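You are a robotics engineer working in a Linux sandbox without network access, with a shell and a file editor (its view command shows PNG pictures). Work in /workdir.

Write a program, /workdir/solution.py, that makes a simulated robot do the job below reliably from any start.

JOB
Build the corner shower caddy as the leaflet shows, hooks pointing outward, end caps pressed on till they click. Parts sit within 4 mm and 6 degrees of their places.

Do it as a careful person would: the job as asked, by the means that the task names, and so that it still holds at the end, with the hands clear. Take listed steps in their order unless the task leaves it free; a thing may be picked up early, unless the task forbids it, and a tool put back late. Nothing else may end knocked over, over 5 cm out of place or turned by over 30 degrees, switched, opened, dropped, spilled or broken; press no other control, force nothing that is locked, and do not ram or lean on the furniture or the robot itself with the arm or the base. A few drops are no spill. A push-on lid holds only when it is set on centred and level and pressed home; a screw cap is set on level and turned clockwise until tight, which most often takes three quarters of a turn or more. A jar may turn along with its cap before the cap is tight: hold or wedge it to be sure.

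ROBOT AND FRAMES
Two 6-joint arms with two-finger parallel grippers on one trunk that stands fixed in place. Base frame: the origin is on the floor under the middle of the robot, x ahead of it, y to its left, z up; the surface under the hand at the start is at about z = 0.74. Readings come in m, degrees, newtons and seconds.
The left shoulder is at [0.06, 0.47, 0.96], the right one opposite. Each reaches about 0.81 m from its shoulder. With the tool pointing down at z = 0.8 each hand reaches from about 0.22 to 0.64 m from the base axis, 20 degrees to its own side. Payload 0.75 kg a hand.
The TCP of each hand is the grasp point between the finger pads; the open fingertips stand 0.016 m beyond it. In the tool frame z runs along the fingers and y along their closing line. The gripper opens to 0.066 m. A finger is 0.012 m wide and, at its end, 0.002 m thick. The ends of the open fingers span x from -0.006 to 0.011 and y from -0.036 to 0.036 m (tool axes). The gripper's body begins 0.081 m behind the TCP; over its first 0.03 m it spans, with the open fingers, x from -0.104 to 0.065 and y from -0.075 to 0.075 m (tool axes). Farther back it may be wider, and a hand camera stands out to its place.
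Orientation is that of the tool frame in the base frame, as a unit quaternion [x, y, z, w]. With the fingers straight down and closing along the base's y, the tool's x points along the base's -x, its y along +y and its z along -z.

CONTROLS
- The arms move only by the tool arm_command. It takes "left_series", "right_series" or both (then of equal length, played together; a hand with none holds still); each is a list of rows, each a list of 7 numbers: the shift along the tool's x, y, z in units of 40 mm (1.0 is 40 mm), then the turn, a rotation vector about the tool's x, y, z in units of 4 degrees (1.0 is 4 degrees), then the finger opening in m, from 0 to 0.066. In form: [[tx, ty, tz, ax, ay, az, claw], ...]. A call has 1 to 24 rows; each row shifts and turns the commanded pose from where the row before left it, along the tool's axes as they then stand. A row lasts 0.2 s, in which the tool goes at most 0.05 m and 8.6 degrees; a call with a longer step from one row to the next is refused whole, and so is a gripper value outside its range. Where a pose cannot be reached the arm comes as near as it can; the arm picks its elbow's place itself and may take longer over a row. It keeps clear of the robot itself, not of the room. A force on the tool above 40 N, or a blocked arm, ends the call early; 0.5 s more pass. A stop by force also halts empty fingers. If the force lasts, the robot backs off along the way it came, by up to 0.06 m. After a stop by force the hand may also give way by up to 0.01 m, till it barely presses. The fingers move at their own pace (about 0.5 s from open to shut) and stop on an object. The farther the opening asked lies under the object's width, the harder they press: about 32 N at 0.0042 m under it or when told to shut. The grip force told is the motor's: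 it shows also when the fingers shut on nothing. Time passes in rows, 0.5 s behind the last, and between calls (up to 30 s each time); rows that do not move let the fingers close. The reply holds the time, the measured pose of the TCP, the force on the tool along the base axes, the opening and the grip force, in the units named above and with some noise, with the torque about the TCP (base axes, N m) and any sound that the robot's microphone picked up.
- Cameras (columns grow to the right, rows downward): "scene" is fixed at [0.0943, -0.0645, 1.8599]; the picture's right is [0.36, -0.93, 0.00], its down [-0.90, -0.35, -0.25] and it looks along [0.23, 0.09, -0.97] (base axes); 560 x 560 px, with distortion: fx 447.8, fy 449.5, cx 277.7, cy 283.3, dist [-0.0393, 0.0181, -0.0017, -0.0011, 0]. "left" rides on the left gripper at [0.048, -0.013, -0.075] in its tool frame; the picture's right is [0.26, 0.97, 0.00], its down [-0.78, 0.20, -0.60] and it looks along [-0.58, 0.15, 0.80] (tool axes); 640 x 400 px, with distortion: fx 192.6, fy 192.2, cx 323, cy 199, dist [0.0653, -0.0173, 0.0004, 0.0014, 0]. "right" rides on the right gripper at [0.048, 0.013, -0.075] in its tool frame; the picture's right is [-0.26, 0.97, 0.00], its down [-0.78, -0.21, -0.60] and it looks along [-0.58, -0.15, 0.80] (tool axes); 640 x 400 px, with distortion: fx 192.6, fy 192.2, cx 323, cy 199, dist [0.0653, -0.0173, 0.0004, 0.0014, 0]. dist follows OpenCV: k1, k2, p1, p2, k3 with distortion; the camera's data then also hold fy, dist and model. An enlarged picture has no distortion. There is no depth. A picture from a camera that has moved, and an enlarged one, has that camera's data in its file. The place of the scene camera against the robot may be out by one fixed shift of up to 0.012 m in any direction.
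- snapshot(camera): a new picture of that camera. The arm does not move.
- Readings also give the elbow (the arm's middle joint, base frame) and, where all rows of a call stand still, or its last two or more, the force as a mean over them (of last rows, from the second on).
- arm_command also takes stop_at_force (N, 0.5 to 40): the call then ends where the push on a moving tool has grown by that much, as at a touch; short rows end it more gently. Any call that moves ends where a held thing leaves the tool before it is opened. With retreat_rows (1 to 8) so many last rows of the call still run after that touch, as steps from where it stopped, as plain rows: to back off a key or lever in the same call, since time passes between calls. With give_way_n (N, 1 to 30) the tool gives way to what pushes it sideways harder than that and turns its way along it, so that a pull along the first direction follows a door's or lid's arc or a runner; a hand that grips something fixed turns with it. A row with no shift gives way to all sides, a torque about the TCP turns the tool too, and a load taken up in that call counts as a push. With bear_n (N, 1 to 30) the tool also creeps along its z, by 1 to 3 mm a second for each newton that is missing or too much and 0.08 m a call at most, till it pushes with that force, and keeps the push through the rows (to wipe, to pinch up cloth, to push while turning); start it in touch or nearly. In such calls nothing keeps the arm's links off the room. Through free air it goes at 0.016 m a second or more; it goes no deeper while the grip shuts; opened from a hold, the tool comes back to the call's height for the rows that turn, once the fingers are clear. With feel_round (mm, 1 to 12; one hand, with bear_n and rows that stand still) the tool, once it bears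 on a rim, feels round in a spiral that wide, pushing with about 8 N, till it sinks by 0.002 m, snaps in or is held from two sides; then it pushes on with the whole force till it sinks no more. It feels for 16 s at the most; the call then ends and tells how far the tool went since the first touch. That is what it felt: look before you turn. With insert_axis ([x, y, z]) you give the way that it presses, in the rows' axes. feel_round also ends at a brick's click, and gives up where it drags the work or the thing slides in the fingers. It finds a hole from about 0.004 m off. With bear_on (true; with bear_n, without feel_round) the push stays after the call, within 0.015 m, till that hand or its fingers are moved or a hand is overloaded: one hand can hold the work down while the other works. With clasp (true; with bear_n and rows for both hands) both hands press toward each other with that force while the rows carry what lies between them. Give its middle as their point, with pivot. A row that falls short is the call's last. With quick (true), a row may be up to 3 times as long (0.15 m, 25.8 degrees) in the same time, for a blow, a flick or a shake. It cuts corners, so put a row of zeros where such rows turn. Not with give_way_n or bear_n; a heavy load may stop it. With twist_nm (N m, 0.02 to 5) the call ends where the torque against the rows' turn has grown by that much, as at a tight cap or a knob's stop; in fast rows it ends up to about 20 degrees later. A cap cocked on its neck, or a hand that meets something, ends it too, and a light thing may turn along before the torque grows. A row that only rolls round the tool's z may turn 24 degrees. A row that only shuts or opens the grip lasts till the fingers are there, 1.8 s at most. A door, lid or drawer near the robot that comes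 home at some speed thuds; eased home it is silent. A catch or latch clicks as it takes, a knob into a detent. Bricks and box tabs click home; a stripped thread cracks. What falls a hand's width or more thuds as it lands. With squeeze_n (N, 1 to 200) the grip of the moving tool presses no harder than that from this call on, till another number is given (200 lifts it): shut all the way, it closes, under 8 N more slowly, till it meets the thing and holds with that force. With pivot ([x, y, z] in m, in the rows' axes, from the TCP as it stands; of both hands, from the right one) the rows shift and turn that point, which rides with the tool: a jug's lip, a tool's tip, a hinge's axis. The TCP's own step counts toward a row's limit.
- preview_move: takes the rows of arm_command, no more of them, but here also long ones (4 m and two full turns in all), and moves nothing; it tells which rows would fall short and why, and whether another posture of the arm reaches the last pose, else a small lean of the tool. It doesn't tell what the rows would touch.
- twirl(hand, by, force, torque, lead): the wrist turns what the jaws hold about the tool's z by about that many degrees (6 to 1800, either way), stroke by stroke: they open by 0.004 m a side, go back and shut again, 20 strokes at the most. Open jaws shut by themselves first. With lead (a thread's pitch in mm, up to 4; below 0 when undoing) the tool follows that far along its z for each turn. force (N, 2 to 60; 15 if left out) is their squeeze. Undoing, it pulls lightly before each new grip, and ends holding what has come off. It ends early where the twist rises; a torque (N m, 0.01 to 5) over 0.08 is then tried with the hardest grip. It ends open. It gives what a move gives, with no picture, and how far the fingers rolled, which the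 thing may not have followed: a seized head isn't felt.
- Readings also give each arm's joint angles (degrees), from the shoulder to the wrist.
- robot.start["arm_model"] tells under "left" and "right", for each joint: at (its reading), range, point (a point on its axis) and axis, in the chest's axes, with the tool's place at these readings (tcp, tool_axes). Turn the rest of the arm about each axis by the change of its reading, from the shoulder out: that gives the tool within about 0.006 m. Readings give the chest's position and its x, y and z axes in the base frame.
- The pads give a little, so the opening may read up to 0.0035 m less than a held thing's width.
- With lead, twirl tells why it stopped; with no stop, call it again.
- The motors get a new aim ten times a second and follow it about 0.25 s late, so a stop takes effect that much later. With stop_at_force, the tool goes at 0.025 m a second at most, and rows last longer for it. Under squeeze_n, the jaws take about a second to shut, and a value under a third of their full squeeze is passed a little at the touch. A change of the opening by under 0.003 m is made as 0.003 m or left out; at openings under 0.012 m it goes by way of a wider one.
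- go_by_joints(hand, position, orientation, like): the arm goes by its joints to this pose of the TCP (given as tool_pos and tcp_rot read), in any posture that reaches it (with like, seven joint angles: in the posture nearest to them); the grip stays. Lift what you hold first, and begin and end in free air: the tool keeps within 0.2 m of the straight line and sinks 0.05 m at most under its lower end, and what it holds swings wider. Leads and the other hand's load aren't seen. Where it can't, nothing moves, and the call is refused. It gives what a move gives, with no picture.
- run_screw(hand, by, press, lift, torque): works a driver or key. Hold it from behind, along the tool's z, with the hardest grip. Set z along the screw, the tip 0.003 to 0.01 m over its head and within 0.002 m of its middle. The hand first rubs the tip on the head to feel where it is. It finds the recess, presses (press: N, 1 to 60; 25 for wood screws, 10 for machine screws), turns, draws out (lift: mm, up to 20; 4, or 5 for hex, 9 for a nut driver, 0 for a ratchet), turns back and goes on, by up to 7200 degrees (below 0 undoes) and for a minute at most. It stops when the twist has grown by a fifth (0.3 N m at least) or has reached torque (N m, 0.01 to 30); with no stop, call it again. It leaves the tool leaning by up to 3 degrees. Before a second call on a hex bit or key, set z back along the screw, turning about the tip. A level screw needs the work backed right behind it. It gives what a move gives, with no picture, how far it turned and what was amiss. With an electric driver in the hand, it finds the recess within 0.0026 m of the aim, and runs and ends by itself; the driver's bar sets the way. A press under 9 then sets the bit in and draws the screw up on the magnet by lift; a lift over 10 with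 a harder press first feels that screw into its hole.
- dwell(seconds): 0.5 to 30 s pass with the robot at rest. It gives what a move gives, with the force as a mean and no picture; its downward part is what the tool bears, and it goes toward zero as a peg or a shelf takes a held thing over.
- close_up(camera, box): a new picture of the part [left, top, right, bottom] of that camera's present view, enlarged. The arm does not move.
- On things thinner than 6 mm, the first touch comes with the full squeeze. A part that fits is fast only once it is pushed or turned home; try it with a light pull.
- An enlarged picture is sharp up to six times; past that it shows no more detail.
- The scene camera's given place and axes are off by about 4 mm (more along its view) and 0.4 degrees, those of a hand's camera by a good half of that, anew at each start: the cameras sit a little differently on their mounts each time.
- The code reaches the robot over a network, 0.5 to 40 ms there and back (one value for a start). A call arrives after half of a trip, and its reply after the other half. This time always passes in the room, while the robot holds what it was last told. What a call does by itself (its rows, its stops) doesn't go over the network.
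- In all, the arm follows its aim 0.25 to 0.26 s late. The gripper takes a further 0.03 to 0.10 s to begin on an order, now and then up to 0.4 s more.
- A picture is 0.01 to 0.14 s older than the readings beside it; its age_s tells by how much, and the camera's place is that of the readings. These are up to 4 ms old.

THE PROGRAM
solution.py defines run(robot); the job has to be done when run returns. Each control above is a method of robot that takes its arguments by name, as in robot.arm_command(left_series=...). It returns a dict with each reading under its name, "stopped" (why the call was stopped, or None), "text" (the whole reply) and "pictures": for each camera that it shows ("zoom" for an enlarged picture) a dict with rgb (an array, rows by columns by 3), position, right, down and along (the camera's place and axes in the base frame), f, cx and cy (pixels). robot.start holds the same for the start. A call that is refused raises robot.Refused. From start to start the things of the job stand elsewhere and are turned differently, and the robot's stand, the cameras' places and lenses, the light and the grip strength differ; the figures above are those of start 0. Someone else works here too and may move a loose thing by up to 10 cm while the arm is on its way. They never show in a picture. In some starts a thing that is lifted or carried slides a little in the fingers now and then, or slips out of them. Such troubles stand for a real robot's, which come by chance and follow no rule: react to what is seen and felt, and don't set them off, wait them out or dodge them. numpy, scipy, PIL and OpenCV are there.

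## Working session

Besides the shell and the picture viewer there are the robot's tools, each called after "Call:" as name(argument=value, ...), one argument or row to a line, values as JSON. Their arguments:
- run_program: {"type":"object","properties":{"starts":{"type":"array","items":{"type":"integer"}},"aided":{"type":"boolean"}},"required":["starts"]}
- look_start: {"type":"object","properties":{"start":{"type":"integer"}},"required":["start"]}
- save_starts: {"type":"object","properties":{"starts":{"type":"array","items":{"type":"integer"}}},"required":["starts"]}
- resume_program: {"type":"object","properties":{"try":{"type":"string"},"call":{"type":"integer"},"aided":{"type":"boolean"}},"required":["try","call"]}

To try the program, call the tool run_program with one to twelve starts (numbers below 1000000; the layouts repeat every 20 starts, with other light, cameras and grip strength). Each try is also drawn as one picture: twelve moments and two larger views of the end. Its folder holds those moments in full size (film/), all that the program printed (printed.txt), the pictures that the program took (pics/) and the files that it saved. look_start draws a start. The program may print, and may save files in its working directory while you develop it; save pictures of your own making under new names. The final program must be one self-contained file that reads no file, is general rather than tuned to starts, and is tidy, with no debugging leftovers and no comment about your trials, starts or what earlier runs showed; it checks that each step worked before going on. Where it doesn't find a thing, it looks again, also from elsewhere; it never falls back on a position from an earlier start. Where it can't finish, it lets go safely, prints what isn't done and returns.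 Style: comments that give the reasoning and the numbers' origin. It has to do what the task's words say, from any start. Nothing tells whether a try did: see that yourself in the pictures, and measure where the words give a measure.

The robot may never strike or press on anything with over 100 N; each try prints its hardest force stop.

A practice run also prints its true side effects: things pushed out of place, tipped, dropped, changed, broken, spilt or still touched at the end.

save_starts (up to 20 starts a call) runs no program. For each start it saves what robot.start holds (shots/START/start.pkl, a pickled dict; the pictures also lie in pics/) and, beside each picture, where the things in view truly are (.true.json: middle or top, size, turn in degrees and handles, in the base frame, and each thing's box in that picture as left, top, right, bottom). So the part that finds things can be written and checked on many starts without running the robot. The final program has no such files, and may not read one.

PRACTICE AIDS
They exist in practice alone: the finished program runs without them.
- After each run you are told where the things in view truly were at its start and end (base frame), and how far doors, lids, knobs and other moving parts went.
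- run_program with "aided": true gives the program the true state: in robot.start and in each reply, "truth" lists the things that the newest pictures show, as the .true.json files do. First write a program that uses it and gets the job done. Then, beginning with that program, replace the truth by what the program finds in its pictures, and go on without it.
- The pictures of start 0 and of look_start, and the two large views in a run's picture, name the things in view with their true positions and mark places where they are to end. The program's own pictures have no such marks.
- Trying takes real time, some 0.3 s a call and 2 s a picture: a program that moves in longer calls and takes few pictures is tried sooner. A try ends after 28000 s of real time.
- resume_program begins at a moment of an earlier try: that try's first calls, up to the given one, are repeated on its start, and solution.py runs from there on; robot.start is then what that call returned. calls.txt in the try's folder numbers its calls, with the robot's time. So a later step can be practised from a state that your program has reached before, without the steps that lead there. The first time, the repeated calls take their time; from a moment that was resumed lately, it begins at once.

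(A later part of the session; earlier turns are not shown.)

```bash
cd /workdir && cat dev/s2_parts.py && cat dev/s3_vision.py
```

```text
# ---------------------------------------------------------------------------
# The kit. Sizes are in millimetres, measured from enlarged pictures of the parts.
# Each part's origin is in the middle of its underside and its z points up.
# ---------------------------------------------------------------------------

TABLE_COLOUR = (140, 126, 100)
STEEL = (170, 165, 150)  # mirrors its surroundings, so its tone is never relied on
GREY, SLATE, BLACK, WHITE = (92, 96, 98), (66, 66, 66), (32, 32, 32), (180, 180, 175)
TEAL, BLUE, YELLOW = (35, 130, 122), (36, 70, 150), (195, 150, 18)
PINK, ORANGE, WOOD = (185, 118, 135), (190, 90, 22), (140, 102, 62)

# A tray is a quarter circle of 180 mm radius; its corner lies on +y, its arc towards -y.
TRAY_RADIUS, TRAY_CORNER, TRAY_WALL, TRAY_HEIGHT, TRAY_FLOOR = 180.2, 90.0, 3.1, 20.0, 4.0
POSTS = [(0.0, 67.1), (-102.5, -35.5), (102.5, -35.5)]
BASE_FEET, PAD_TOP, PEG_TOP, BUSH_TOP = 2.0, 10.0, 26.0, 8.0
LONG_LEG, SHORT_LEG, SPIGOT = 100.0, 70.0, 24.0
DRIP_SEAT_Y, SOAP_SEAT_Y, POT_SEAT_Y = -30.0, -43.0, 19.0
SOCKETS = [shift(0, TRAY_CORNER) @ turn("z", a) @ shift(0, -188, TRAY_HEIGHT) for a in (-17, 17)]
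HOOK_PIN, PAN_FLOOR, GRID_HEIGHT = 14.0, 2.0, 25.0
RACK_PLACES = [shift(x, 4, 10) for x in range(-125, 126, 50)]
BOARD_HOOKS = [shift(x, 33.7, 48.4) @ turn("x", 2) for x in (-31.5, 28.5)]
BOARD_CAPS = [shift(x, -34.3, 10) for x in (-48, -1.3, 45.4)]


def tray_outline(inset, radius):
    """The quarter circle, drawn in by inset, with its three corners rounded."""
    angle = np.linspace(-135, -45, 13) * DEG
    corners = np.r_[[[0, 0]], TRAY_RADIUS * np.c_[np.cos(angle), np.sin(angle)]]
    normals = unit(np.roll(corners, -1, 0) - corners)[:, ::-1] * [1, -1]
    points = []
    for corner, before, after in zip(corners, np.roll(normals, 1, 0), normals):
        mitre = (before + after) / (1 + before @ after)
        if before @ after > 0.5:
            points.append([corner - inset * mitre])
        else:
            arc = np.arctan2(before[1], before[0]) + np.linspace(0, np.arccos(before @ after), 5)
            points.append(corner - (inset + radius) * mitre + radius * np.c_[np.cos(arc), np.sin(arc)])
    return np.concatenate(points) + [0, TRAY_CORNER]


def tray(colour, z=0.0):
    outer, inner = tray_outline(0, 8.2), tray_outline(TRAY_WALL, 5)
    return Solid(closed([level(outer, 0), level(outer, TRAY_HEIGHT), level(inner, TRAY_HEIGHT),
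                         level(inner, TRAY_FLOOR)]), colour, shift(z=z))


def pan_seat(pan_length, colour, at):
    """A 6 mm high frame that leaves 0.6 mm round a pan."""
    outer, inner = oblong(pan_length + 9.2, 65.2, 0.3), oblong(pan_length + 1.2, 57.2, 7.3)
    return Solid([level(outer, 0), level(outer, 6), level(inner, 6), level(inner, 0)], colour, at)


def base_solids():
    floor = BASE_FEET + TRAY_FLOOR
    peg = lathe([(12.5, floor), (12.5, PAD_TOP - 0.3), (6, PAD_TOP), (6, PEG_TOP - 1.5), (4.5, PEG_TOP),
                 (0, PEG_TOP)])
    return [tray(GREY, BASE_FEET), pan_seat(110, GREY, shift(0, DRIP_SEAT_Y, floor)),
            *(Solid(peg, GREY, shift(x, y)) for x, y in POSTS)]


def shelf_solids(colour):
    bush = lathe([(12.4, TRAY_FLOOR), (12.4, BUSH_TOP - 0.4), (6.45, BUSH_TOP - 0.4), (6.45, 0)])
    slot = level(oblong(2.8, 33.8, steps=0) + [0, -145.1], TRAY_FLOOR + 0.05)
    return [tray(colour), *(Solid(bush, colour, shift(x, y)) for x, y in POSTS),
            *(Solid([slot, hub(slot)], BLACK, shift(0, TRAY_CORNER) @ turn("z", a)) for a in range(-28, 29, 7))]


def hook_shelf_solids():
    outer, bore = oblong(16, 16.5, steps=0) + [0, 0.75], oblong(8.8, 8.8, steps=0)
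    socket = [level(outer, -19.5), level(outer, -0.7), level(bore, -0.7), level(bore, -19.5)]
    return shelf_solids(TEAL) + [Solid(socket, TEAL, at) for at in SOCKETS]


def soap_shelf_solids():
    ring = lathe([(27.4, 0), (27.4, 6.3), (24.4, 6.3), (24.4, 0)])
    return shelf_solids(WHITE) + [pan_seat(85, WHITE, shift(0, SOAP_SEAT_Y, TRAY_FLOOR)),
                                  Solid(ring, WHITE, shift(0, POT_SEAT_Y, TRAY_FLOOR))]


def leg_solids(height):
    top = height + SPIGOT
    return [Solid(lathe([(0, 0), (10, 0), (10, height - 0.6), (9.4, height), (0, height)]), STEEL),
            Solid(lathe([(5.95, height), (5.95, top - 1.5), (4.5, top), (0, top)]), SLATE)]


def pan_solids(pan_length, height, colour):
    profile = [(4, 0), (1.9, 0.9), (1, 3), (0, height), (2, height), (3, 6), (3.5, 4), (5, 2.5), (7, PAN_FLOOR)]
    return [Solid(closed([level(oblong(pan_length - 2 * d, 56 - 2 * d, 8.7 - d), z) for d, z in profile]), colour)]


def hook_solids():
    """The hook's origin is where its pin meets its head; the hook itself points to -y."""
    boxes = [((-7, 7), (-14.7, 7.3), (0, 12), 1.9), ((-5, 5), (-14.6, -10), (-32.9, 1), 1.1),
             ((-5, 5), (-32.6, -10), (-32.9, -28.9), 1.1), ((-5, 5), (-32.6, -28), (-32.9, -16.4), 1.1),
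             ((-4, 4), (-4, 4), (-HOOK_PIN, 1), 1.0)]
    return [Solid(block(*box), ORANGE) for box in boxes]


def cap_solids():
    angle = np.arange(-15, 91, 15) * DEG
    knob = zip(10.95 * np.cos(angle), 22.7 + 10.5 * np.sin(angle))
    return [Solid(lathe([(0, 0), (10, 0), (9.55, 13.5), *knob]), BLACK)]


def grid_solids():
    fins = [block((x, x + 3.85), (-22.9, 22.9), (7.8, GRID_HEIGHT))[1:] for x in np.linspace(-35, 31.15, 8)]
    return [Solid(rings, WHITE) for rings in [block((-35, 35), (-22.9, 22.9), (0, 7.8)), *fins]]


def pot_solids():
    return [Solid(lathe([(0, 0), (22.6, 0), (26, 70), (24, 70), (20.6, 3), (0, 3)], 40), YELLOW)]


def board_solids():
    posts = [block((x - 7.7, x + 7.7), (25.5, 42.5), (10, 48)) for x in (-31.5, 28.5)]
    return [Solid(rings, WOOD) for rings in [block((-71, 71), (-52.3, 52.3), (0, 10), 1), *posts]]


# Sections of a finger in tool axes: z, its limits in x, and its limits outward from the opening.
FINGER = [(-81, -15.8, 19.1, 6.5, 25.3), (-60.7, -17.3, 20.6, 7.0, 25.1), (-57, -23.7, 26.1, 6.5, 25.1),
          (-52, -24.1, 29.6, 6.1, 24.0), (-47, -22.9, 26.3, 5.9, 24.0), (-40.1, -20.4, 19.9, 5.2, 24.0),
          (-27, -15.7, 17.2, 3.95, 20.0), (-10, -9.8, 13.9, 2.3, 12.65), (14.8, -0.9, 9.1, -0.1, 1.5)]
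# The rest of the hand as boxes: slide rail, motor, camera, and the bracket opposite the camera.
HAND_BOXES = [((-26, 26), (-76, 76), (-112, -79)), ((-30, 30), (-24, 24), (-215, -112)),
              ((36, 72), (-27, 27), (-98, -66)), ((-108, -30), (-27, 27), (-150, -95))]


def finger_solids(opening):
    rings = closed([level([(x1, y1), (x0, y1), (x0, y0), (x1, y0)], z) for z, x0, x1, y0, y1 in FINGER])
    return [Solid(rings, BLACK, np.diag([1.0, side, 1, 1]) @ shift(0, opening / 2)) for side in (1, -1)]


# ---------------------------------------------------------------------------
# Vision: the edges of the known shapes are fitted to the edges in the pictures
# ---------------------------------------------------------------------------

# Colours are compared as differences of logarithms, which takes out a camera's gain and
# cast. The rows give brightness and two hues; hue counts double, as shadows leave it alone.
OPPONENT = np.array([[0.33, 0.34, 0.33], [0.8, -0.8, 0.0], [0.45, 0.45, -0.9]], np.float32)
DARK_FLOOR = 22.0  # grey levels added before the logarithm, so that grain in the dark stays small
NEAREST = 0.008    # m in front of a lens


def tone(rgb):
    return np.log(np.asarray(rgb, np.float32) + DARK_FLOOR) @ OPPONENT.T


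class Body:
    """Something with a pose. Its prior is a pose relative to a parent (None: the room)."""

    def __init__(self, T, solids=(), sigma=None):
        self.T = T
        self.solids = solids
        self.tie(None, sigma)

    def tie(self, parent, sigma, relative=None):
        self.parent, self.sigma = parent, sigma
        self.relative = inv(self.parent_pose()) @ self.T if relative is None else relative

    def parent_pose(self):
        return np.eye(4) if self.parent is None else self.parent.T


class View:
    """A picture as a pinhole camera would have taken it, from a mount on a body."""

    def __init__(self, picture, body, mount):
        self.body, self.mount = body, mount
        self.f = float(picture["f"])
        self.centre = np.array([picture["cx"], picture["cy"]], float)
        self.rgb = np.ascontiguousarray(picture["rgb"], np.uint8)
        self.size = np.array(self.rgb.shape[1::-1])
        self.valid = np.ones(self.rgb.shape[:2], bool)
        if picture.get("dist") is not None:
            ideal = np.array([[self.f, 0, self.centre[0]], [0, self.f, self.centre[1]], [0, 0, 1]])
            real = ideal.copy()
            real[1, 1] = picture.get("fy", self.f)
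            x, y = cv2.initUndistortRectifyMap(real, np.asarray(picture["dist"], float), None, ideal,
                                               tuple(map(int, self.size)), cv2.CV_32FC1)
            self.rgb = cv2.remap(self.rgb, x, y, cv2.INTER_CUBIC, borderMode=cv2.BORDER_REPLICATE)
            self.valid = (x > 1) & (y > 1) & (x < self.size[0] - 2) & (y < self.size[1] - 2)
        self.cache = {}

    @property
    def T(self):
        return self.body.T @ self.mount

    def pixels(self, points):
        """Pixels of points given in the camera's axes."""
        return points[..., :2] / np.maximum(points[..., 2:], 1e-4) * self.f + self.centre

    def inside(self, pixels):
        ok = np.all((pixels > 2) & (pixels < self.size - 3), -1)
        index = np.where(ok[..., None], pixels, 0).astype(int)
        return ok & self.valid[index[..., 1], index[..., 0]]

    def slopes(self, blur):
        """The blurred picture, its tone gradients along x and y, and their level in plain areas."""
        if blur not in self.cache:
            soft = cv2.GaussianBlur(self.rgb.astype(np.float32), (0, 0), blur)
            tones = tone(soft)
            gx = cv2.Sobel(tones, -1, 1, 0, scale=1 / 8)
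            gy = cv2.Sobel(tones, -1, 0, 1, scale=1 / 8)
            grain = float(np.median(length(gx[::5, ::5])))
            self.cache[blur] = soft, gx, gy, max(3.5 * grain, 0.014 / blur)
        return self.cache[blur]


def cast(view, bodies, pixels):
    """Depth and expected tone of what lies behind each pixel, and whether that tone is certain."""
    rays = np.c_[(pixels - view.centre) / view.f, np.ones(len(pixels))]
    depth = np.full(len(rays), np.inf)
    colour = np.tile(np.array(TABLE_COLOUR, float), (len(rays), 1))
    certain = np.ones(len(rays), bool)
    to_camera = inv(view.T)
    for body in bodies:
        T = to_camera @ body.T
        eye = inv(T)[:3, 3]
        for solid in body.solids:
            corners = apply(T, solid.vertices)
            if corners[:, 2].max() < NEAREST:
                continue
            chosen = np.arange(len(rays))
            if corners[:, 2].min() > 1e-3:
                box = view.pixels(corners)
                chosen = np.flatnonzero(np.all((pixels > box.min(0)) & (pixels < box.max(0)), 1))
            height = solid.normals @ eye - solid.offsets
            front = np.flatnonzero(height > 1e-9)
            if not len(chosen) or not len(front):
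                continue
            # A ray meets a quad if it passes on the inner side of all four of its edges.
            quads = corners[solid.quads[front]]
            sides = np.cross(np.roll(quads, -1, 1), quads).astype(np.float32)
            some = rays[chosen].astype(np.float32)
            hit = some @ sides[:, 0].T >= 0
            for k in (1, 2, 3):
                hit &= some @ sides[:, k].T >= 0
            ray, face = np.nonzero(hit)
            ray, face = chosen[ray], front[face]
            slant = np.sum((solid.normals[face] @ T[:3, :3].T) * rays[ray], 1)
            distance = height[face] / np.maximum(-slant, 1e-9)
            order = np.argsort(-distance)
            order = order[(distance[order] < depth[ray[order]]) & (distance[order] > NEAREST)]
            ray, face = ray[order], face[order]
            depth[ray] = distance[order]
            # The light comes from above: upright faces are about 0.6 as bright as level ones.
            light = 0.6 + 0.4 * np.clip(solid.normals[face] @ body.T[2, :3], -0.3, 1)
            colour[ray] = light[:, None] * solid.colour
            certain[ray] = solid.colour is not STEEL
    return depth, tone(colour), certain


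class Lines:
    """Points on the edges of the wanted bodies that a view should show, with the step in tone
    expected across each. The other bodies only hide them or form their background."""

    def __init__(self, view, wanted, others=(), spacing=5.0, probe=1.2):
        to_camera = inv(view.T)
        found = [(np.zeros(0, int), np.zeros((0, 3)), np.zeros((0, 3)), np.zeros((0, 2)), np.zeros((0, 2), int))]
        for index, body in enumerate(wanted):
            T = to_camera @ body.T
            eye = inv(T)[:3, 3]
            for number, solid in enumerate(body.solids):
                front = solid.normals @ eye - solid.offsets > 1e-9
                one, two = front[solid.edge_faces.T]
                chosen = np.flatnonzero(((one != two) | (solid.crease & one))[solid.point_edge])
                points = apply(T, solid.points[chosen])
                keep = (points[:, 2] > NEAREST) & view.inside(view.pixels(points))
                if not keep.any():
                    continue
                chosen, points = chosen[keep], points[keep]
                along = view.pixels(points + solid.steps[chosen] @ T[:3, :3].T) - view.pixels(points)
                keep = np.diff(np.floor(np.cumsum(length(along)) / spacing + 0.5), prepend=0) > 0
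                found.append((np.full(keep.sum(), index), solid.points[chosen[keep]], points[keep], along[keep],
                              np.c_[np.full(keep.sum(), number), chosen[keep]]))
        owner, local, points, along, source = map(np.concatenate, zip(*found))
        pixels, normal = view.pixels(points), unit(along[:, ::-1] * [1, -1])
        reach = np.maximum(probe, 0.5 * MM * view.f / points[:, 2:]) * normal
        everything = [*wanted, *(body for body in others if body not in wanted)]
        depth, tones, certain = cast(view, everything, np.r_[pixels, pixels + reach, pixels - reach])
        n = len(pixels)
        step = tones[n:2 * n] - tones[2 * n:]
        # Where two solids merge without a step or a gap there is no line to see.
        gap = np.abs(np.minimum(depth[n:2 * n], 9) - np.minimum(depth[2 * n:], 9)) > 4 * MM
        keep = (depth[:n] > points[:, 2] - 1.2 * MM) & (gap | (length(step) > 0.03))
        self.view, self.wanted = view, list(wanted)
        self.owner, self.local, self.points, self.source = owner[keep], local[keep], points[keep], source[keep]
        self.pixels, self.normal, self.step = pixels[keep], normal[keep], unit(step[keep])
        self.signed = ((length(step) > 0.2) & certain[n:2 * n] & certain[2 * n:])[keep]

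    def strength(self, gradient, grain):
        """0 to 1: how much tone gradients (points by trials by 3) look like the expected edges."""
        size = length(gradient) + 1e-9
        agree = np.einsum("ptc,pc->pt", gradient, self.step) / size
        trust = np.where(self.signed[:, None], np.clip(0.35 + 0.75 * agree, 0.06, 1), 0.6)
        return trust * size ** 2 / (size ** 2 + grain ** 2)

    def measure(self, reach):
        """Look this many pixels to both sides of each point and keep the four best edges."""
        stride = max(1.0, reach / 12)
        soft, _, _, grain = self.view.slopes(0.8 if stride < 1.5 else 1.5)
        half = int(np.ceil(reach / stride)) + 2
        offsets = np.arange(-half, half + 1) * stride
        where = self.pixels[:, None] + offsets[:, None] * self.normal[:, None]
        sideways = self.normal[:, None, ::-1] * [1.5, -1.5]
        profile = sum(cv2.remap(soft, (where + k * sideways).astype(np.float32), None, cv2.INTER_LINEAR,
                                borderMode=cv2.BORDER_REPLICATE) for k in (-1, 0, 1)) / 3
        tones = tone(profile)
        strength = self.strength((tones[:, 2:] - tones[:, :-2]) / (2 * stride), 0.75 * grain)
        # Peaks are placed on the plain grey levels; logarithms would pull them to the dark side.
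        rise = length(profile[:, 2:] - profile[:, :-2])
        before, at, after = rise[:, :-2], rise[:, 1:-1], rise[:, 2:]
        strength = strength[:, 1:-1] * ((at >= before) & (at > after))
        place = offsets[2:-2] + stride * 0.5 * (after - before) / np.maximum(2 * at - before - after, 1e-6)
        best = np.argsort(-strength, 1)[:, :4]
        self.weights = np.take_along_axis(strength, best, 1)
        self.places = np.clip(np.take_along_axis(place, best, 1), -2 * reach, 2 * reach)

    def jacobian(self, free):
        """How far each point moves along its normal, in pixels, as the free bodies move."""
        x, y, z = self.points.T
        nx, ny = self.normal.T
        camera = self.view.T
        pull = (np.c_[nx, ny, -(nx * x + ny * y) / z] * (self.view.f / z)[:, None]) @ camera[:3, :3].T
        world = apply(camera, self.points)
        J = np.zeros((len(z), 6 * len(free)))
        for k, body in enumerate(free):
            sign = np.zeros(len(z))
            if body in self.wanted:
                sign += self.owner == self.wanted.index(body)
            if body is self.view.body:
                sign -= 1
            if sign.any():
                force = (pull * sign[:, None]) @ body.T[:3, :3]
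                J[:, 6 * k:6 * k + 6] = np.c_[force, np.cross(apply(inv(body.T), world), force)]
        return J

    def score(self, moves, blur):
        """Mean edge strength for each of many rigid moves, which are given in the camera's axes."""
        _, gx, gy, grain = self.view.slopes(blur)
        scores = []
        for some in np.array_split(moves, 1 + len(moves) * len(self.points) // 200000):
            points = np.einsum("tij,pj->pti", some[:, :3, :3], self.points) + some[:, :3, 3]
            where = self.view.pixels(points).astype(np.float32)
            gradient = sum(cv2.remap(g, where, None, cv2.INTER_NEAREST) * n[:, None, None].astype(np.float32)
                           for g, n in zip((gx, gy), self.normal.T))
            # A higher threshold than for measuring keeps the score's peak narrow.
            scores.append(self.strength(gradient, 2.5 * grain).mean(0))
        return np.concatenate(scores)


def prior_terms(free):
    """Normal equations of the ties that hold the free bodies near their expected poses."""
    size = 6 * len(free)
    H, g = np.zeros((size, size)), np.zeros(size)
    for k, body in enumerate(free):
        actual = inv(body.parent_pose()) @ body.T
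        error = inv(body.relative) @ actual
        J = np.zeros((6, size))
        own = np.eye(6)
        own[:3, :3] = own[3:, 3:] = error[:3, :3]
        J[:, 6 * k:6 * k + 6] = own
        if body.parent in free:
            p = free.index(body.parent)
            back = actual[:3, :3].T
            carried = np.block([[back, back @ np.cross(actual[:3, 3], np.eye(3))], [np.zeros((3, 3)), back]])
            J[:, 6 * p:6 * p + 6] = -own @ carried
        J /= body.sigma[:, None]
        H += J.T @ J
        g -= J.T @ (to_vector(error) / body.sigma)
    return H, g


def fit(sights, free, reaches=(12, 6, 3)):
    """Move the free bodies till the edges match. A sight is (view, wanted bodies, other bodies).
    Each round looks less far round the expected edges. Returns the covariance of the poses."""
    H = prior_terms(free)[0]
    for reach in reaches:
        lines = [Lines(*sight, spacing=max(4.0, reach / 1.5)) for sight in sights]
        lines = [line for line in lines if len(line.points)]
        if not lines:
            break
        for line in lines:
            line.measure(reach)
        J = np.concatenate([line.jacobian(free) for line in lines])
        places = np.concatenate([line.places for line in lines])
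        weights = np.concatenate([line.weights for line in lines])
        # The shapes are good to about 0.15 mm, which counts in enlarged pictures.
        slack = np.concatenate([0.15 * MM * line.view.f / line.points[:, 2] for line in lines])
        H0, g0 = prior_terms(free)
        step = np.zeros(len(g0))
        for width in np.geomspace(reach / 2, max(reach / 6, 0.6), 14):
            # Each point is drawn to the edges near it, the nearer and the more alike the harder.
            variance = width ** 2 + slack ** 2
            share = weights * np.exp(-0.5 * (places - (J @ step)[:, None]) ** 2 / variance[:, None])
            share /= share.sum(1, keepdims=True) + 0.15
            # Neighbouring points err alike, so about four of them count as one.
            share /= 4 * variance[:, None]
            H = H0 + J.T @ (J * share.sum(1, keepdims=True))
            step = np.linalg.solve(H, g0 + J.T @ np.sum(share * places, 1))
        for k, body in enumerate(free):
            body.T = body.T @ from_vector(step[6 * k:6 * k + 6])
    return np.linalg.inv(H)


def support(sights, body):
    """The share of a body's expected edges that the pictures bear out, and how many points say so."""
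    hits, count = 0.0, 0.0
    for view, wanted, others in sights:
        if body not in wanted:
            continue
        line = Lines(view, [body], [*wanted, *others], spacing=4.0)
        if len(line.points):
            line.measure(4)
            near = np.abs(line.places) < 1.2 + 0.25 * MM * view.f / line.points[:, 2:]
            worth = np.where(line.signed, 1.0, 0.4)
            hits += worth @ np.any(near & (line.weights > 0.25), 1)
            count += worth.sum()
    return hits / max(count, 1.0), count
```

```bash
cd /workdir && cat dev/kin_tmp.py dev/ex.py dev/cal.py && python3 tab.py
```

```text
def FK(S,q):
    return pose(S)@turn('z',q[0])@turn('y',q[1])@shift(59.55,0,300)@turn('y',q[2])@shift(z=300)@turn('z',q[3])@turn('y',q[4])@shift(z=199.7)@turn('z',q[5])
def IK(S,T):
    w=T[:3,3]-.1997*T[:3,2]-S; L1=np.hypot(.05955,.3);L2=.3;d=length(w);off=np.arctan2(.05955,.3)
    a=np.arctan2(np.hypot(w[0],w[1]),w[2])-np.arccos((L1*L1+d*d-L2*L2)/(2*L1*d));b=np.arccos((d*d-L1*L1-L2*L2)/(2*L1*L2))
    q=np.array([np.arctan2(w[1],w[0]),a-off,b+off])/DEG
    R=(inv(turn('z',q[0])@turn('y',q[1]+q[2]))@T)
    return np.r_[q,np.array([np.arctan2(R[1,2],R[0,2]),np.arccos(R[2,2]),np.arctan2(R[2,1],-R[2,0])])/DEG]
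import numpy as np, pickle, cv2
from scipy.spatial.transform import Rotation as Rot
DOWN=Rot.from_quat([0,1,0,0]).as_matrix()
def ori(yaw=0,pitch=0,roll=0):
    # pitch>0: fingers lean forward (away from the camera side)
    return (Rot.from_euler('z',yaw,degrees=True)*Rot.from_euler('y',-pitch,degrees=True)*Rot.from_euler('x',roll,degrees=True)).as_matrix()@DOWN
class Ex:
    def __init__(s,robot):
        s.r=robot; s.last=robot.start; s.log=[]; s.n=0
        s.cmd={h:(np.array(s.last[h+'_tool_pos']),Rot.from_quat(s.last[h+'_tcp_rot']).as_matrix()) for h in('left','right')}
        s.g={'left':.066,'right':.066}
        s.f=open('log.txt','w')
    def say(s,*a): print(*a,file=s.f,flush=True)
    def move(s,h,p,R,g=None,step=0.03,**kw):
        p0,R0=s.cmd[h]; p=np.array(p,float)
        if g is not None: s.g[h]=g
        rv=Rot.from_matrix(R0.T@R).as_rotvec()
        n=int(max(1,np.ceil(np.linalg.norm(p-p0)/step),np.ceil(np.degrees(np.linalg.norm(rv))/7)))
        rows=[];Rc=R0
        for i in range(n):
            rows.append(list(Rc.T@(p-p0)/n/0.04)+list(np.degrees(rv)/n/4)+[s.g[h]])
            Rc=Rc@Rot.from_rotvec(rv/n).as_matrix()
        rows+=[[0]*6+[s.g[h]]]*2
        for i in range(0,len(rows),24):
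            s.last=s.r.arm_command(**{h+'_series':[[float(x) for x in r] for r in rows[i:i+24]]},**kw); s.n+=1
            if s.last['stopped']: s.say('STOP',s.last['text'])
        s.cmd[h]=(p,R)
        s.say(s.n,h,np.round(p,4),np.round((np.array(s.last[h+'_tool_pos'])-p)*1000,1),np.round(Rot.from_matrix(Rot.from_quat(s.last[h+'_tcp_rot']).as_matrix()@R.T).as_rotvec(degrees=True),1),s.last[h+'_wrist_force'],s.last[h+'_joint angles'],s.last[h+'_grip_width'])
        return s.last
    def rec(s,cam,r,tag=''):
        s.n+=1
        p=list(r['pictures'].values())[0]
        s.log.append(dict(cam=cam,n=s.n,tag=tag,pic=p,read={k:v for k,v in s.last.items() if k not in('pictures','text','truth')},truth=r.get('truth')))
        return p
    def snap(s,cam,tag=''): return s.rec(cam,s.r.snapshot(camera=cam),tag)
    def proj(s,p,X):
        R=np.array([p['right'],p['down'],p['along']]); c=(np.atleast_2d(X)-p['position'])@R.T
        K=np.array([[p['f'],0,p['cx']],[0,p.get('fy',p['f']),p['cy']],[0,0,1]])
        return cv2.projectPoints(c,np.zeros(3),np.zeros(3),K,np.array(p.get('dist',np.zeros(5)),float))[0][:,0]
    def zoom(s,cam,p,X,size,tag=''):
        H,W=p['rgb'].shape[:2]
        u=s.proj(p,np.array(X,float))[0]; d=np.dot(np.array(X)-p['position'],p['along'])
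        h=np.clip(p['f']*size/d,H/6,H); w=h*W/H
        l=np.clip(u[0]-w/2,0,W-w);t=np.clip(u[1]-h/2,0,H-h)
        return s.box(cam,[l,t,l+w,t+h],tag)
    def box(s,cam,b,tag=''):
        return s.rec(cam,s.r.close_up(camera=cam,box=[int(round(x)) for x in b]),tag)
    def save(s): pickle.dump(s.log,open('log.pkl','wb'))
import pickle,time,sys,json,os
for f in ('s1_geom','pshapes','s3_vision'): exec(open(f'/workdir/dev/{f}.py').read())
np.set_printoptions(precision=2,suppress=True,linewidth=170)
def campose(p): return pose(p['position'],Rotation.from_matrix(np.array([p['right'],p['down'],p['along']]).T).as_matrix())
def draw(view,wanted,others=(),s=2):
    im=cv2.resize(np.clip(view.rgb*1.4,0,255).astype('u1'),None,fx=s,fy=s,interpolation=cv2.INTER_CUBIC)
    L=Lines(view,wanted,others,spacing=4)
    if len(L.points):
        L.measure(4); ok=np.any((np.abs(L.places)<1.2)&(L.weights>.25),1)
        for u,o,sg in zip(L.pixels,ok,L.signed): cv2.circle(im,tuple(int(round(x*8)) for x in (u+.5)*s-.5),int(5*s),((0,255,0) if o else (255,0,0)) if sg else ((0,200,255) if o else (255,0,255)),-1,cv2.LINE_AA,3)
    return im
def sheet(ims,out,cols):
    h=max(i.shape[0] for i in ims);w=max(i.shape[1] for i in ims);W=np.zeros((h*((len(ims)+cols-1)//cols),w*cols,3),'u1')
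    for k,i in enumerate(ims): W[h*(k//cols):h*(k//cols)+i.shape[0],w*(k%cols):w*(k%cols)+i.shape[1]]=i
    cv2.imwrite(out,W[...,::-1])
OFF={'caddy base':(0,-2,13),'hook shelf':(0,-6,10),'soap shelf':(0,-1.5,10),'flannel hook':(0,-13,-11)}
def world(truth,S):
    B=[]
    for t in truth:
        n=t['name'];o=OFF.get(n,(0,0,t['size'][2]*500))
        b=Body(pose(t['centre'])@turn('z',t['yaw'])@shift(*[-x for x in o]),S[n]);b.name=n;B.append(b)
    hk=[b for b in B if b.name=='flannel hook']
    T=between(hk[0].T,hk[1].T,.5)@shift(1,-33.5,-48); b=Body(T,S['board']);b.name='board';B.append(b)
    for x in(-47,0,47): b=Body(T@shift(x,-34.5,10),S['cap']);b.name='cap';B.append(b)
    lg=[b for b in B if b.name.endswith('leg')];T=lg[0].T.copy();T[:3,3]=np.mean([b.T[:3,3] for b in lg],0);b=Body(T@shift(0,-4,-10),S['rack']);b.name='rack';B.append(b)
    return B
def rotsearch(view,B,rng,step,blur,roll=(0,)):
    L=Lines(view,B,spacing=3*blur,probe=blur)
    if len(L.points)<5: return 0
    a=np.arange(-rng,rng+1e-9,step)*DEG
    rv=np.array([(x,y,z*DEG) for x in a for y in a for z in roll]);M=np.tile(np.eye(4),(len(rv),1,1));M[:,:3,:3]=Rotation.from_rotvec(rv).as_matrix()
    sc=L.score(M,blur);view.body.T=view.T@inv(M[sc.argmax()])@inv(view.mount);return sc.max()
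def truth_of(st):
    D={}
    for c in('scene','left','right'):
        for t in json.load(open(f'/workdir/shots/{st}/pics/000_{c}.true.json'))['things']: D[tuple(t['centre'])]=t
    return list(D.values())
if __name__=='__main__':
    P=dict(P0);S={n:make(n,P) for n in['caddy base','hook shelf','soap shelf','long leg','short leg','brush pot','drip pan','soap pan','drain grid','rose soap','flannel hook','cap','board','rack']}
    out=[];ims=[]
    for run,st in(('005_start9',9),('005_start3',3),('006_start18',18)):
        corr=None
        for l in pickle.load(open(f'runs/{run}/log.pkl','rb')):
            t0=time.time();B=world(truth_of(st),S);p=l['pic'];cam=Body(campose(p),sigma=spread(10,10,3,3));v=View(p,cam,np.eye(4))
            if 'dist' in p:
                rotsearch(v,B,6 if l['cam']!='scene' else 1.5,.6 if l['cam']!='scene' else .2,2.5,(-4,-2,0,2,4) if l['cam']!='scene' else (0,));fit([(v,B,[])],[cam],(12,8,6,3));corr=inv(campose(p))@cam.T
                if l['cam']!='scene':
                    h=l['cam'];Tt=pose(l['read'][h+'_tool_pos'],Rotation.from_quat(l['read'][h+'_tcp_rot']).as_matrix());E=cam.T@inv(campose(p))@Tt
                    print(st,l['n'],h,np.array(l['read'][h+'_joint angles'])[[0,1,3,4,5,6]].round(),(E[:3,3]-Tt[:3,3])/MM,to_vector(inv(Tt)@E)[3:]/DEG,round(max(support([(v,B,[])],b)[0] for b in B[:3]),2),round(time.time()-t0,1))
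                continue
            cam.T=cam.T@corr;cam.tie(None,spread(3,3,1,1));fit([(v,B,[])],[cam],(24,12,))
            for b in B: b.tie(None,spread(4,1,1,2))
            fit([(v,B,[])],B+[cam],(16,10,6,3))
            sup=[support([(v,B,[])],b) for b in B]
            out.append((st,l['n'],p,cam.T,[(b.name,b.T,s) for b,s in zip(B,sup)]))
            if st==9 and l['n']<11 and l['n']!=8: ims.append(draw(v,B,s=1))
    pickle.dump(out,open('/tmp/cal.pkl','wb'));sheet(ims,'pics/m0.png',3)
0 [ 0.0943 -0.0645  1.8599] [ 0.2302  0.0892 -0.9691] 447.8 192.6 192.6 (400, 640, 3) [0.3188, 0.1518, 1.0282] [0.387, -0.1528, 0.9499] [0.0, -0.0, 0.9601]
1 [0.0746 0.7852 1.2924] [ 0.4338 -0.7636 -0.4782] 698.9 192.6 192.6 (400, 640, 3) [0.3802, 0.1716, 0.995] [0.3347, -0.1086, 1.0189] [-0.0001, 0.0, 0.9601]
2 [0.0877 1.2674 1.1709] [ 0.2605 -0.9363 -0.2355] 721.7 192.6 192.6 (400, 640, 3) [0.3194, 0.1507, 1.0249] [0.3376, -0.1003, 1.0172] [0.0, -0.0, 0.9602]
3 [0.1948 0.9065 1.118 ] [ 0.2151 -0.9293 -0.3003] 656.6 192.6 192.6 (400, 640, 3) [0.3198, 0.1498, 1.0349] [0.373, -0.1856, 1.0038] [0.0, -0.0, 0.9599]
4 [0.2283 0.853  1.2241] [ 0.2244 -0.8805 -0.4176] 529.7 192.6 192.6 (400, 640, 3) [0.3197, 0.1505, 1.0664] [0.3653, -0.2006, 1.0145] [0.0001, -0.0001, 0.96]
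5 [0.2286 0.9104 1.1978] [ 0.1753 -0.8994 -0.4004] 539.4 192.6 192.6 (400, 640, 3) [0.3736, 0.1851, 1.0087] [0.317, -0.1551, 1.0457] [0.0001, 0.0001, 0.9601]
6 [0.084  0.8277 1.2963] [ 0.3735 -0.7892 -0.4874] 661.9 192.6 192.6 (400, 640, 3) [0.3843, 0.1618, 0.981] [0.2765, -0.0807, 1.0474] [0.0, -0.0, 0.9599]
7 [-0.2014  0.9728  1.4349] [ 0.4987 -0.7324 -0.4635] 721.7 192.6 192.6 (400, 640, 3) [0.3251, 0.1375, 1.0575] [0.3264, -0.1324, 0.9971] [0.0001, 0.0, 0.9599]
8 [0.0953 0.7549 1.299 ] [ 0.3645 -0.7501 -0.5517] 701.5 192.6 192.6 (400, 640, 3) [0.3944, 0.2115, 1.0097] [0.3309, -0.121, 0.989] [0.0, 0.0, 0.9601]
9 [ 0.2764 -0.1075  1.8944] [ 0.162   0.1104 -0.9806] 436.4 192.6 192.6 (400, 640, 3) [0.319, 0.1524, 1.0567] [0.3994, -0.2059, 0.9855] [-0.0002, -0.0002, 0.9601]
10 [0.2614 1.2252 1.2946] [ 0.1324 -0.9281 -0.348 ] 721.7 192.6 192.6 (400, 640, 3) [0.3774, 0.1778, 1.0011] [0.333, -0.1114, 0.9802] [0.0, 0.0001, 0.96]
11 [0.1718 1.2075 1.3751] [ 0.2148 -0.882  -0.4194] 721.7 192.6 192.6 (400, 640, 3) [0.3363, 0.1047, 1.0081] [0.3299, -0.123, 0.9871] [0.0001, -0.0001, 0.96]
12 [0.0339 0.8479 1.2124] [ 0.4381 -0.8128 -0.3839] 669.0 192.6 192.6 (400, 640, 3) [0.3218, 0.1439, 1.041] [0.275, -0.0869, 1.0731] [0.0001, -0.0, 0.96]
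13 [0.1516 0.8471 1.1811] [ 0.3115 -0.8712 -0.3793] 618.6 192.6 192.6 (400, 640, 3) [0.3137, 0.1632, 1.0516] [0.3244, -0.137, 0.9925] [0.0001, 0.0, 0.9599]
14 [-0.2251  0.9786  1.4132] [ 0.5128 -0.7226 -0.4635] 721.7 192.6 192.6 (400, 640, 3) [0.3723, 0.1888, 1.0235] [0.3227, -0.1423, 1.0205] [-0.0001, 0.0001, 0.9599]
15 [0.0098 0.8075 1.2095] [ 0.4078 -0.8192 -0.4033] 656.9 192.6 192.6 (400, 640, 3) [0.3674, 0.1968, 1.0303] [0.2779, -0.0769, 1.076] [-0.0002, -0.0001, 0.9601]
16 [0.0322 0.7561 1.3102] [ 0.4802 -0.7222 -0.4979] 660.8 192.6 192.6 (400, 640, 3) [0.319, 0.1517, 1.0103] [0.3382, -0.0947, 1.002] [-0.0001, 0.0001, 0.9599]
17 [0.0108 0.7961 1.136 ] [ 0.4994 -0.8135 -0.2981] 711.9 192.6 192.6 (400, 640, 3) [0.3273, 0.1324, 1.0314] [0.3725, -0.1862, 1.013] [-0.0001, -0.0001, 0.9602]
18 [0.1526 0.877  1.0852] [ 0.3156 -0.9101 -0.2686] 552.5 192.6 192.6 (400, 640, 3) [0.3639, 0.2045, 1.0312] [0.3308, -0.121, 1.0393] [0.0001, 0.0, 0.9599]
19 [0.1604 0.8317 1.2602] [ 0.2981 -0.837  -0.459 ] 535.7 192.6 192.6 (400, 640, 3) [0.3094, 0.1716, 1.0687] [0.375, -0.1823, 1.0157] [-0.0, 0.0, 0.9601]
caddy base 20 [   0.503   -0.061    0.753 -105.       0.255    0.177    0.026] [  0.614  -0.002   0.753 -81.      0.255   0.177   0.026]
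hook shelf 20 [   0.46     0.247    0.75  -114.       0.255    0.186    0.02 ] [  0.629   0.323   0.75  -64.      0.255   0.186   0.02 ]
soap shelf 20 [   0.468   -0.374    0.75  -100.       0.255    0.177    0.02 ] [  0.635  -0.322   0.75  -67.      0.255   0.177   0.02 ]
long leg 60 [   0.308    0.18     0.812 -100.       0.02     0.02     0.124] [  0.428   0.447   0.812 -80.      0.02    0.02    0.124]
short leg 60 [   0.305    0.13     0.797 -100.       0.02     0.02     0.094] [  0.43    0.398   0.797 -80.      0.02    0.02    0.094]
flannel hook 40 [   0.283   -0.499    0.777 -110.       0.014    0.04     0.046] [  0.43   -0.367   0.777 -72.      0.014   0.04    0.046]
drip pan 20 [  0.329   0.052   0.751 -12.      0.11    0.056   0.022] [ 0.412  0.103  0.751 21.     0.11   0.056  0.022]
soap pan 20 [  0.286  -0.055   0.75  -25.      0.085   0.056   0.02 ] [ 0.441 -0.009  0.75  15.     0.085  0.056  0.02 ]
drain grid 20 [  0.338  -0.166   0.752 -16.      0.07    0.046   0.025] [ 0.444 -0.093  0.752 20.     0.07   0.046  0.025]
rose soap 20 [  0.274  -0.198   0.75  -25.      0.062   0.04    0.02 ] [ 0.471 -0.168  0.75  27.     0.062  0.04   0.02 ]
brush pot 20 [   0.322   -0.333    0.775 -117.       0.052    0.052    0.07 ] [  0.472  -0.203   0.775 -53.      0.052   0.052   0.07 ]
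```

```bash
cd /workdir && ls start0/pics pics runs runs/005_start9 runs/005_start9/pics runs/007_start13 && cat runs/007_start13/printed.txt | head -30
```

```text
pics:
m0.png
m1.png
m2.png

runs:
002_start0
003_start16
004_start0
005_start3
005_start9
006_start18
007_start13
008_start5

runs/005_start9:
calls.txt
film
film.png
log.pkl
log.txt
pics
printed.txt
solution.py

runs/005_start9/pics:
000_left.json
000_left.png
000_right.json
000_right.png
000_scene.json
000_scene.png
003_scene.json
003_scene.png
004_zoom.json
004_zoom.png
005_zoom.json
005_zoom.png
006_zoom.json
006_zoom.png
007_zoom.json
007_zoom.png
008_zoom.json
008_zoom.png
009_zoom.json
009_zoom.png
010_zoom.json
010_zoom.png
013_right.json
013_right.png
014_zoom.json
014_zoom.png
019_right.json
019_right.png
020_zoom.json
020_zoom.png
025_right.json
025_right.png
026_zoom.json
026_zoom.png
032_right.json
032_right.png
033_zoom.json
033_zoom.png
038_right.json
038_right.png
039_zoom.json
039_zoom.png
044_right.json
044_right.png
045_zoom.json
045_zoom.png
051_left.json
051_left.png
052_zoom.json
052_zoom.png
057_left.json
057_left.png
058_zoom.json
058_zoom.png
063_left.json
063_left.png
064_zoom.json
064_zoom.png

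runs/007_start13:
calls.txt
film
film.png
log.pkl
log.txt
pics
printed.txt
solution.py

start0/pics:
000_left.json
000_left.png
000_right.json
000_right.png
000_scene.json
000_scene.png
```

View /workdir/start0/pics/000_scene.png

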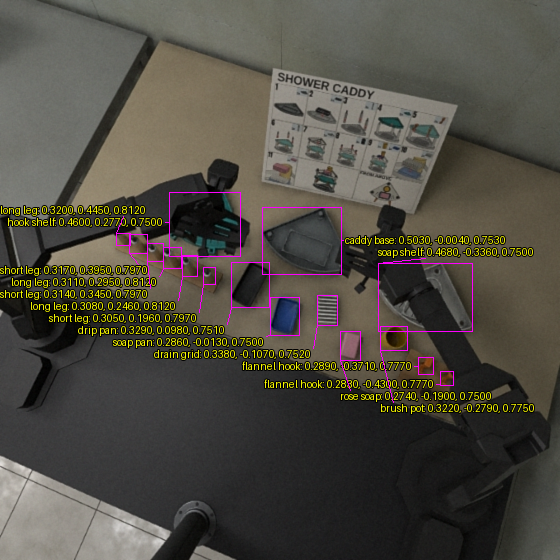

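```bash
cd /workdir && ls runs/002_start0/pics runs/003_start16/pics runs/004_start0/pics | head -80; cat mont.py
```

```text
runs/002_start0/pics:
000_left.json
000_left.png
000_right.json
000_right.png
000_scene.json
000_scene.png
001_zoom.json
001_zoom.png
002_zoom.json
002_zoom.png
003_zoom.json
003_zoom.png
004_zoom.json
004_zoom.png
005_zoom.json
005_zoom.png
006_zoom.json
006_zoom.png

runs/003_start16/pics:
000_left.json
000_left.png
000_right.json
000_right.png
000_scene.json
000_scene.png
001_zoom.json
001_zoom.png
002_zoom.json
002_zoom.png
003_zoom.json
003_zoom.png
004_zoom.json
004_zoom.png
005_zoom.json
005_zoom.png
006_zoom.json
006_zoom.png
007_zoom.json
007_zoom.png
008_zoom.json
008_zoom.png
009_zoom.json
009_zoom.png
010_zoom.json
010_zoom.png
011_zoom.json
011_zoom.png
012_zoom.json
012_zoom.png
013_zoom.json
013_zoom.png
014_zoom.json
014_zoom.png
015_zoom.json
015_zoom.png

runs/004_start0/pics:
000_left.json
000_left.png
000_right.json
000_right.png
000_scene.json
000_scene.png
import sys
from PIL import Image, ImageDraw
def mont(files,out,cols=3,scale=1.0,label=True):
    ims=[Image.open(f).convert('RGB') for f in files]
    ims=[i.resize((int(i.width*scale),int(i.height*scale)),Image.LANCZOS) for i in ims]
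    w=max(i.width for i in ims);h=max(i.height for i in ims)
    rows=(len(ims)+cols-1)//cols
    W=Image.new('RGB',(w*cols,h*rows))
    d=ImageDraw.Draw(W)
    for k,i in enumerate(ims):
        W.paste(i,(w*(k%cols),h*(k//cols)))
        if label: d.text((w*(k%cols)+3,h*(k//cols)+3),files[k].split('/')[-1],fill=(255,255,0))
    W.save(out)
if __name__=='__main__':
    mont(sys.argv[4:],sys.argv[1],int(sys.argv[2]),float(sys.argv[3]))
```

```bash
cd /workdir && python3 mont.py pics/m0.png 3 0.9 runs/002_start0/pics/00[1-6]_zoom.png
```

```text
(no output)
```

View /workdir/pics/m0.png

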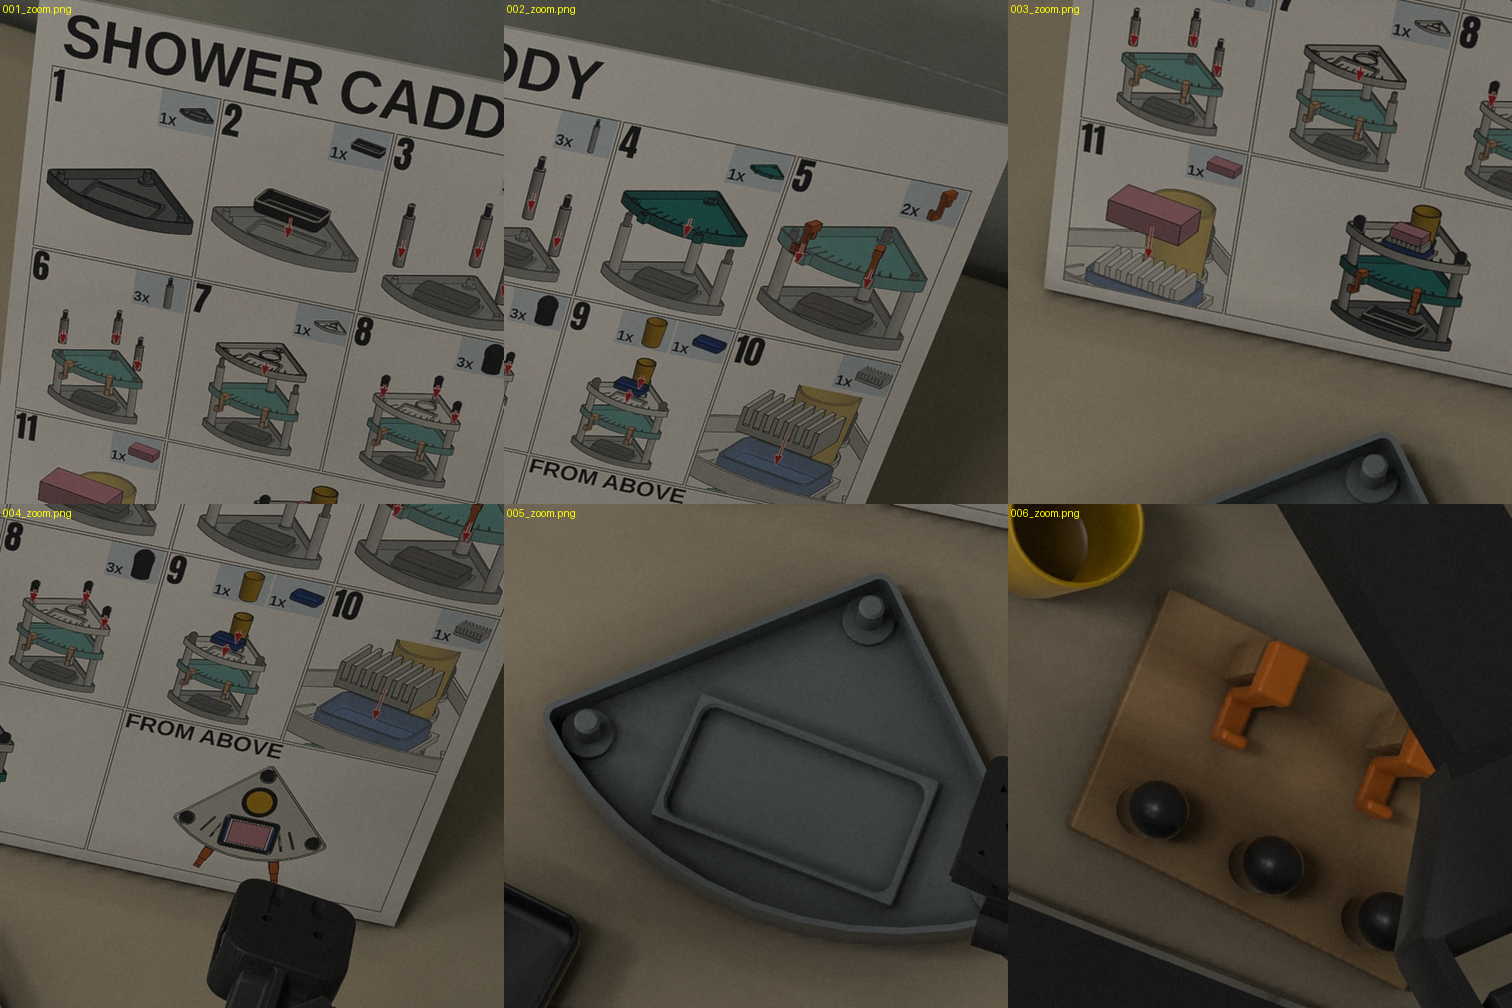

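```bash
cd /workdir && cat >> dev/s2_parts.py <<'EOF'
EOF
python3 - <<'EOF'
import re
s=open('/workdir/dev/s2_parts.py').read()
s=s.replace('''def board_solids():''','''def soap_solids():
    return [Solid(block((-31, 31), (-20, 20), (0, 20), 6, 4), PINK)]


def rack_solids():
    return [Solid(block((-145.8, 145.8), (-24.1, 24.1), (0, 10), 1), WOOD)]


def board_solids():''')
open('/workdir/dev/s2_parts.py','w').write(s)
EOF
cat > dev/lay.py <<'EOF'
import pickle,json,sys
for f in ('s1_geom','s2_parts','s3_vision'): exec(open(f'/workdir/dev/{f}.py').read())
src=open('/workdir/dev/cal.py').read()
exec(src[src.index('np.set_print'):src.index("if __name__")])
S={'caddy base':base_solids(),'hook shelf':hook_shelf_solids(),'soap shelf':soap_shelf_solids(),'long leg':leg_solids(100),'short leg':leg_solids(70),'brush pot':pot_solids(),'drip pan':pan_solids(110,22,BLACK),'soap pan':pan_solids(85,20,BLUE),'drain grid':grid_solids(),'rose soap':soap_solids(),'flannel hook':hook_solids(),'cap':cap_solids(),'board':board_solids(),'rack':rack_solids()}
if __name__=='__main__':
  ims=[]
  for st in range(20):
    k=260;W,H=390,190
    im=np.full((H,W,3),60,'u1')
    p=pickle.load(open(f'shots/{st}/start.pkl','rb'))['pictures']['scene'];v=View(p,Body(campose(p)),np.eye(4))
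    yy,xx=np.mgrid[:H,:W];P=np.stack([.85-yy/k,.75-xx/k,np.full(xx.shape,.74)],-1)
    im=cv2.remap(v.rgb,v.pixels(apply(inv(v.T),P)).astype('f4'),None,cv2.INTER_LINEAR)
    for b in sorted(world(truth_of(st),S),key=lambda b:b.T[2,3]):
        X=apply(b.T,np.concatenate([s.vertices for s in b.solids]));u=np.c_[(.75-X[:,1])*k,(.85-X[:,0])*k]
        cv2.fillConvexPoly(im,cv2.convexHull((u*8).astype('i4')),tuple(int(c) for c in b.solids[0].colour),cv2.LINE_AA,3)
    X=apply(pose((.42,0,0))@turn('z',-90),S['caddy base'][0].vertices);u=np.c_[(.75-X[:,1])*k,(.85-X[:,0])*k]
    cv2.polylines(im,[cv2.convexHull((u*8).astype('i4'))],True,(255,0,0),1,cv2.LINE_AA,3)
    cv2.putText(im,str(st),(3,15),0,.5,(255,255,0));ims.append(im)
  sheet(ims,'pics/m0.png',4)
EOF
python3 dev/lay.py
```

```text
(no output)
```

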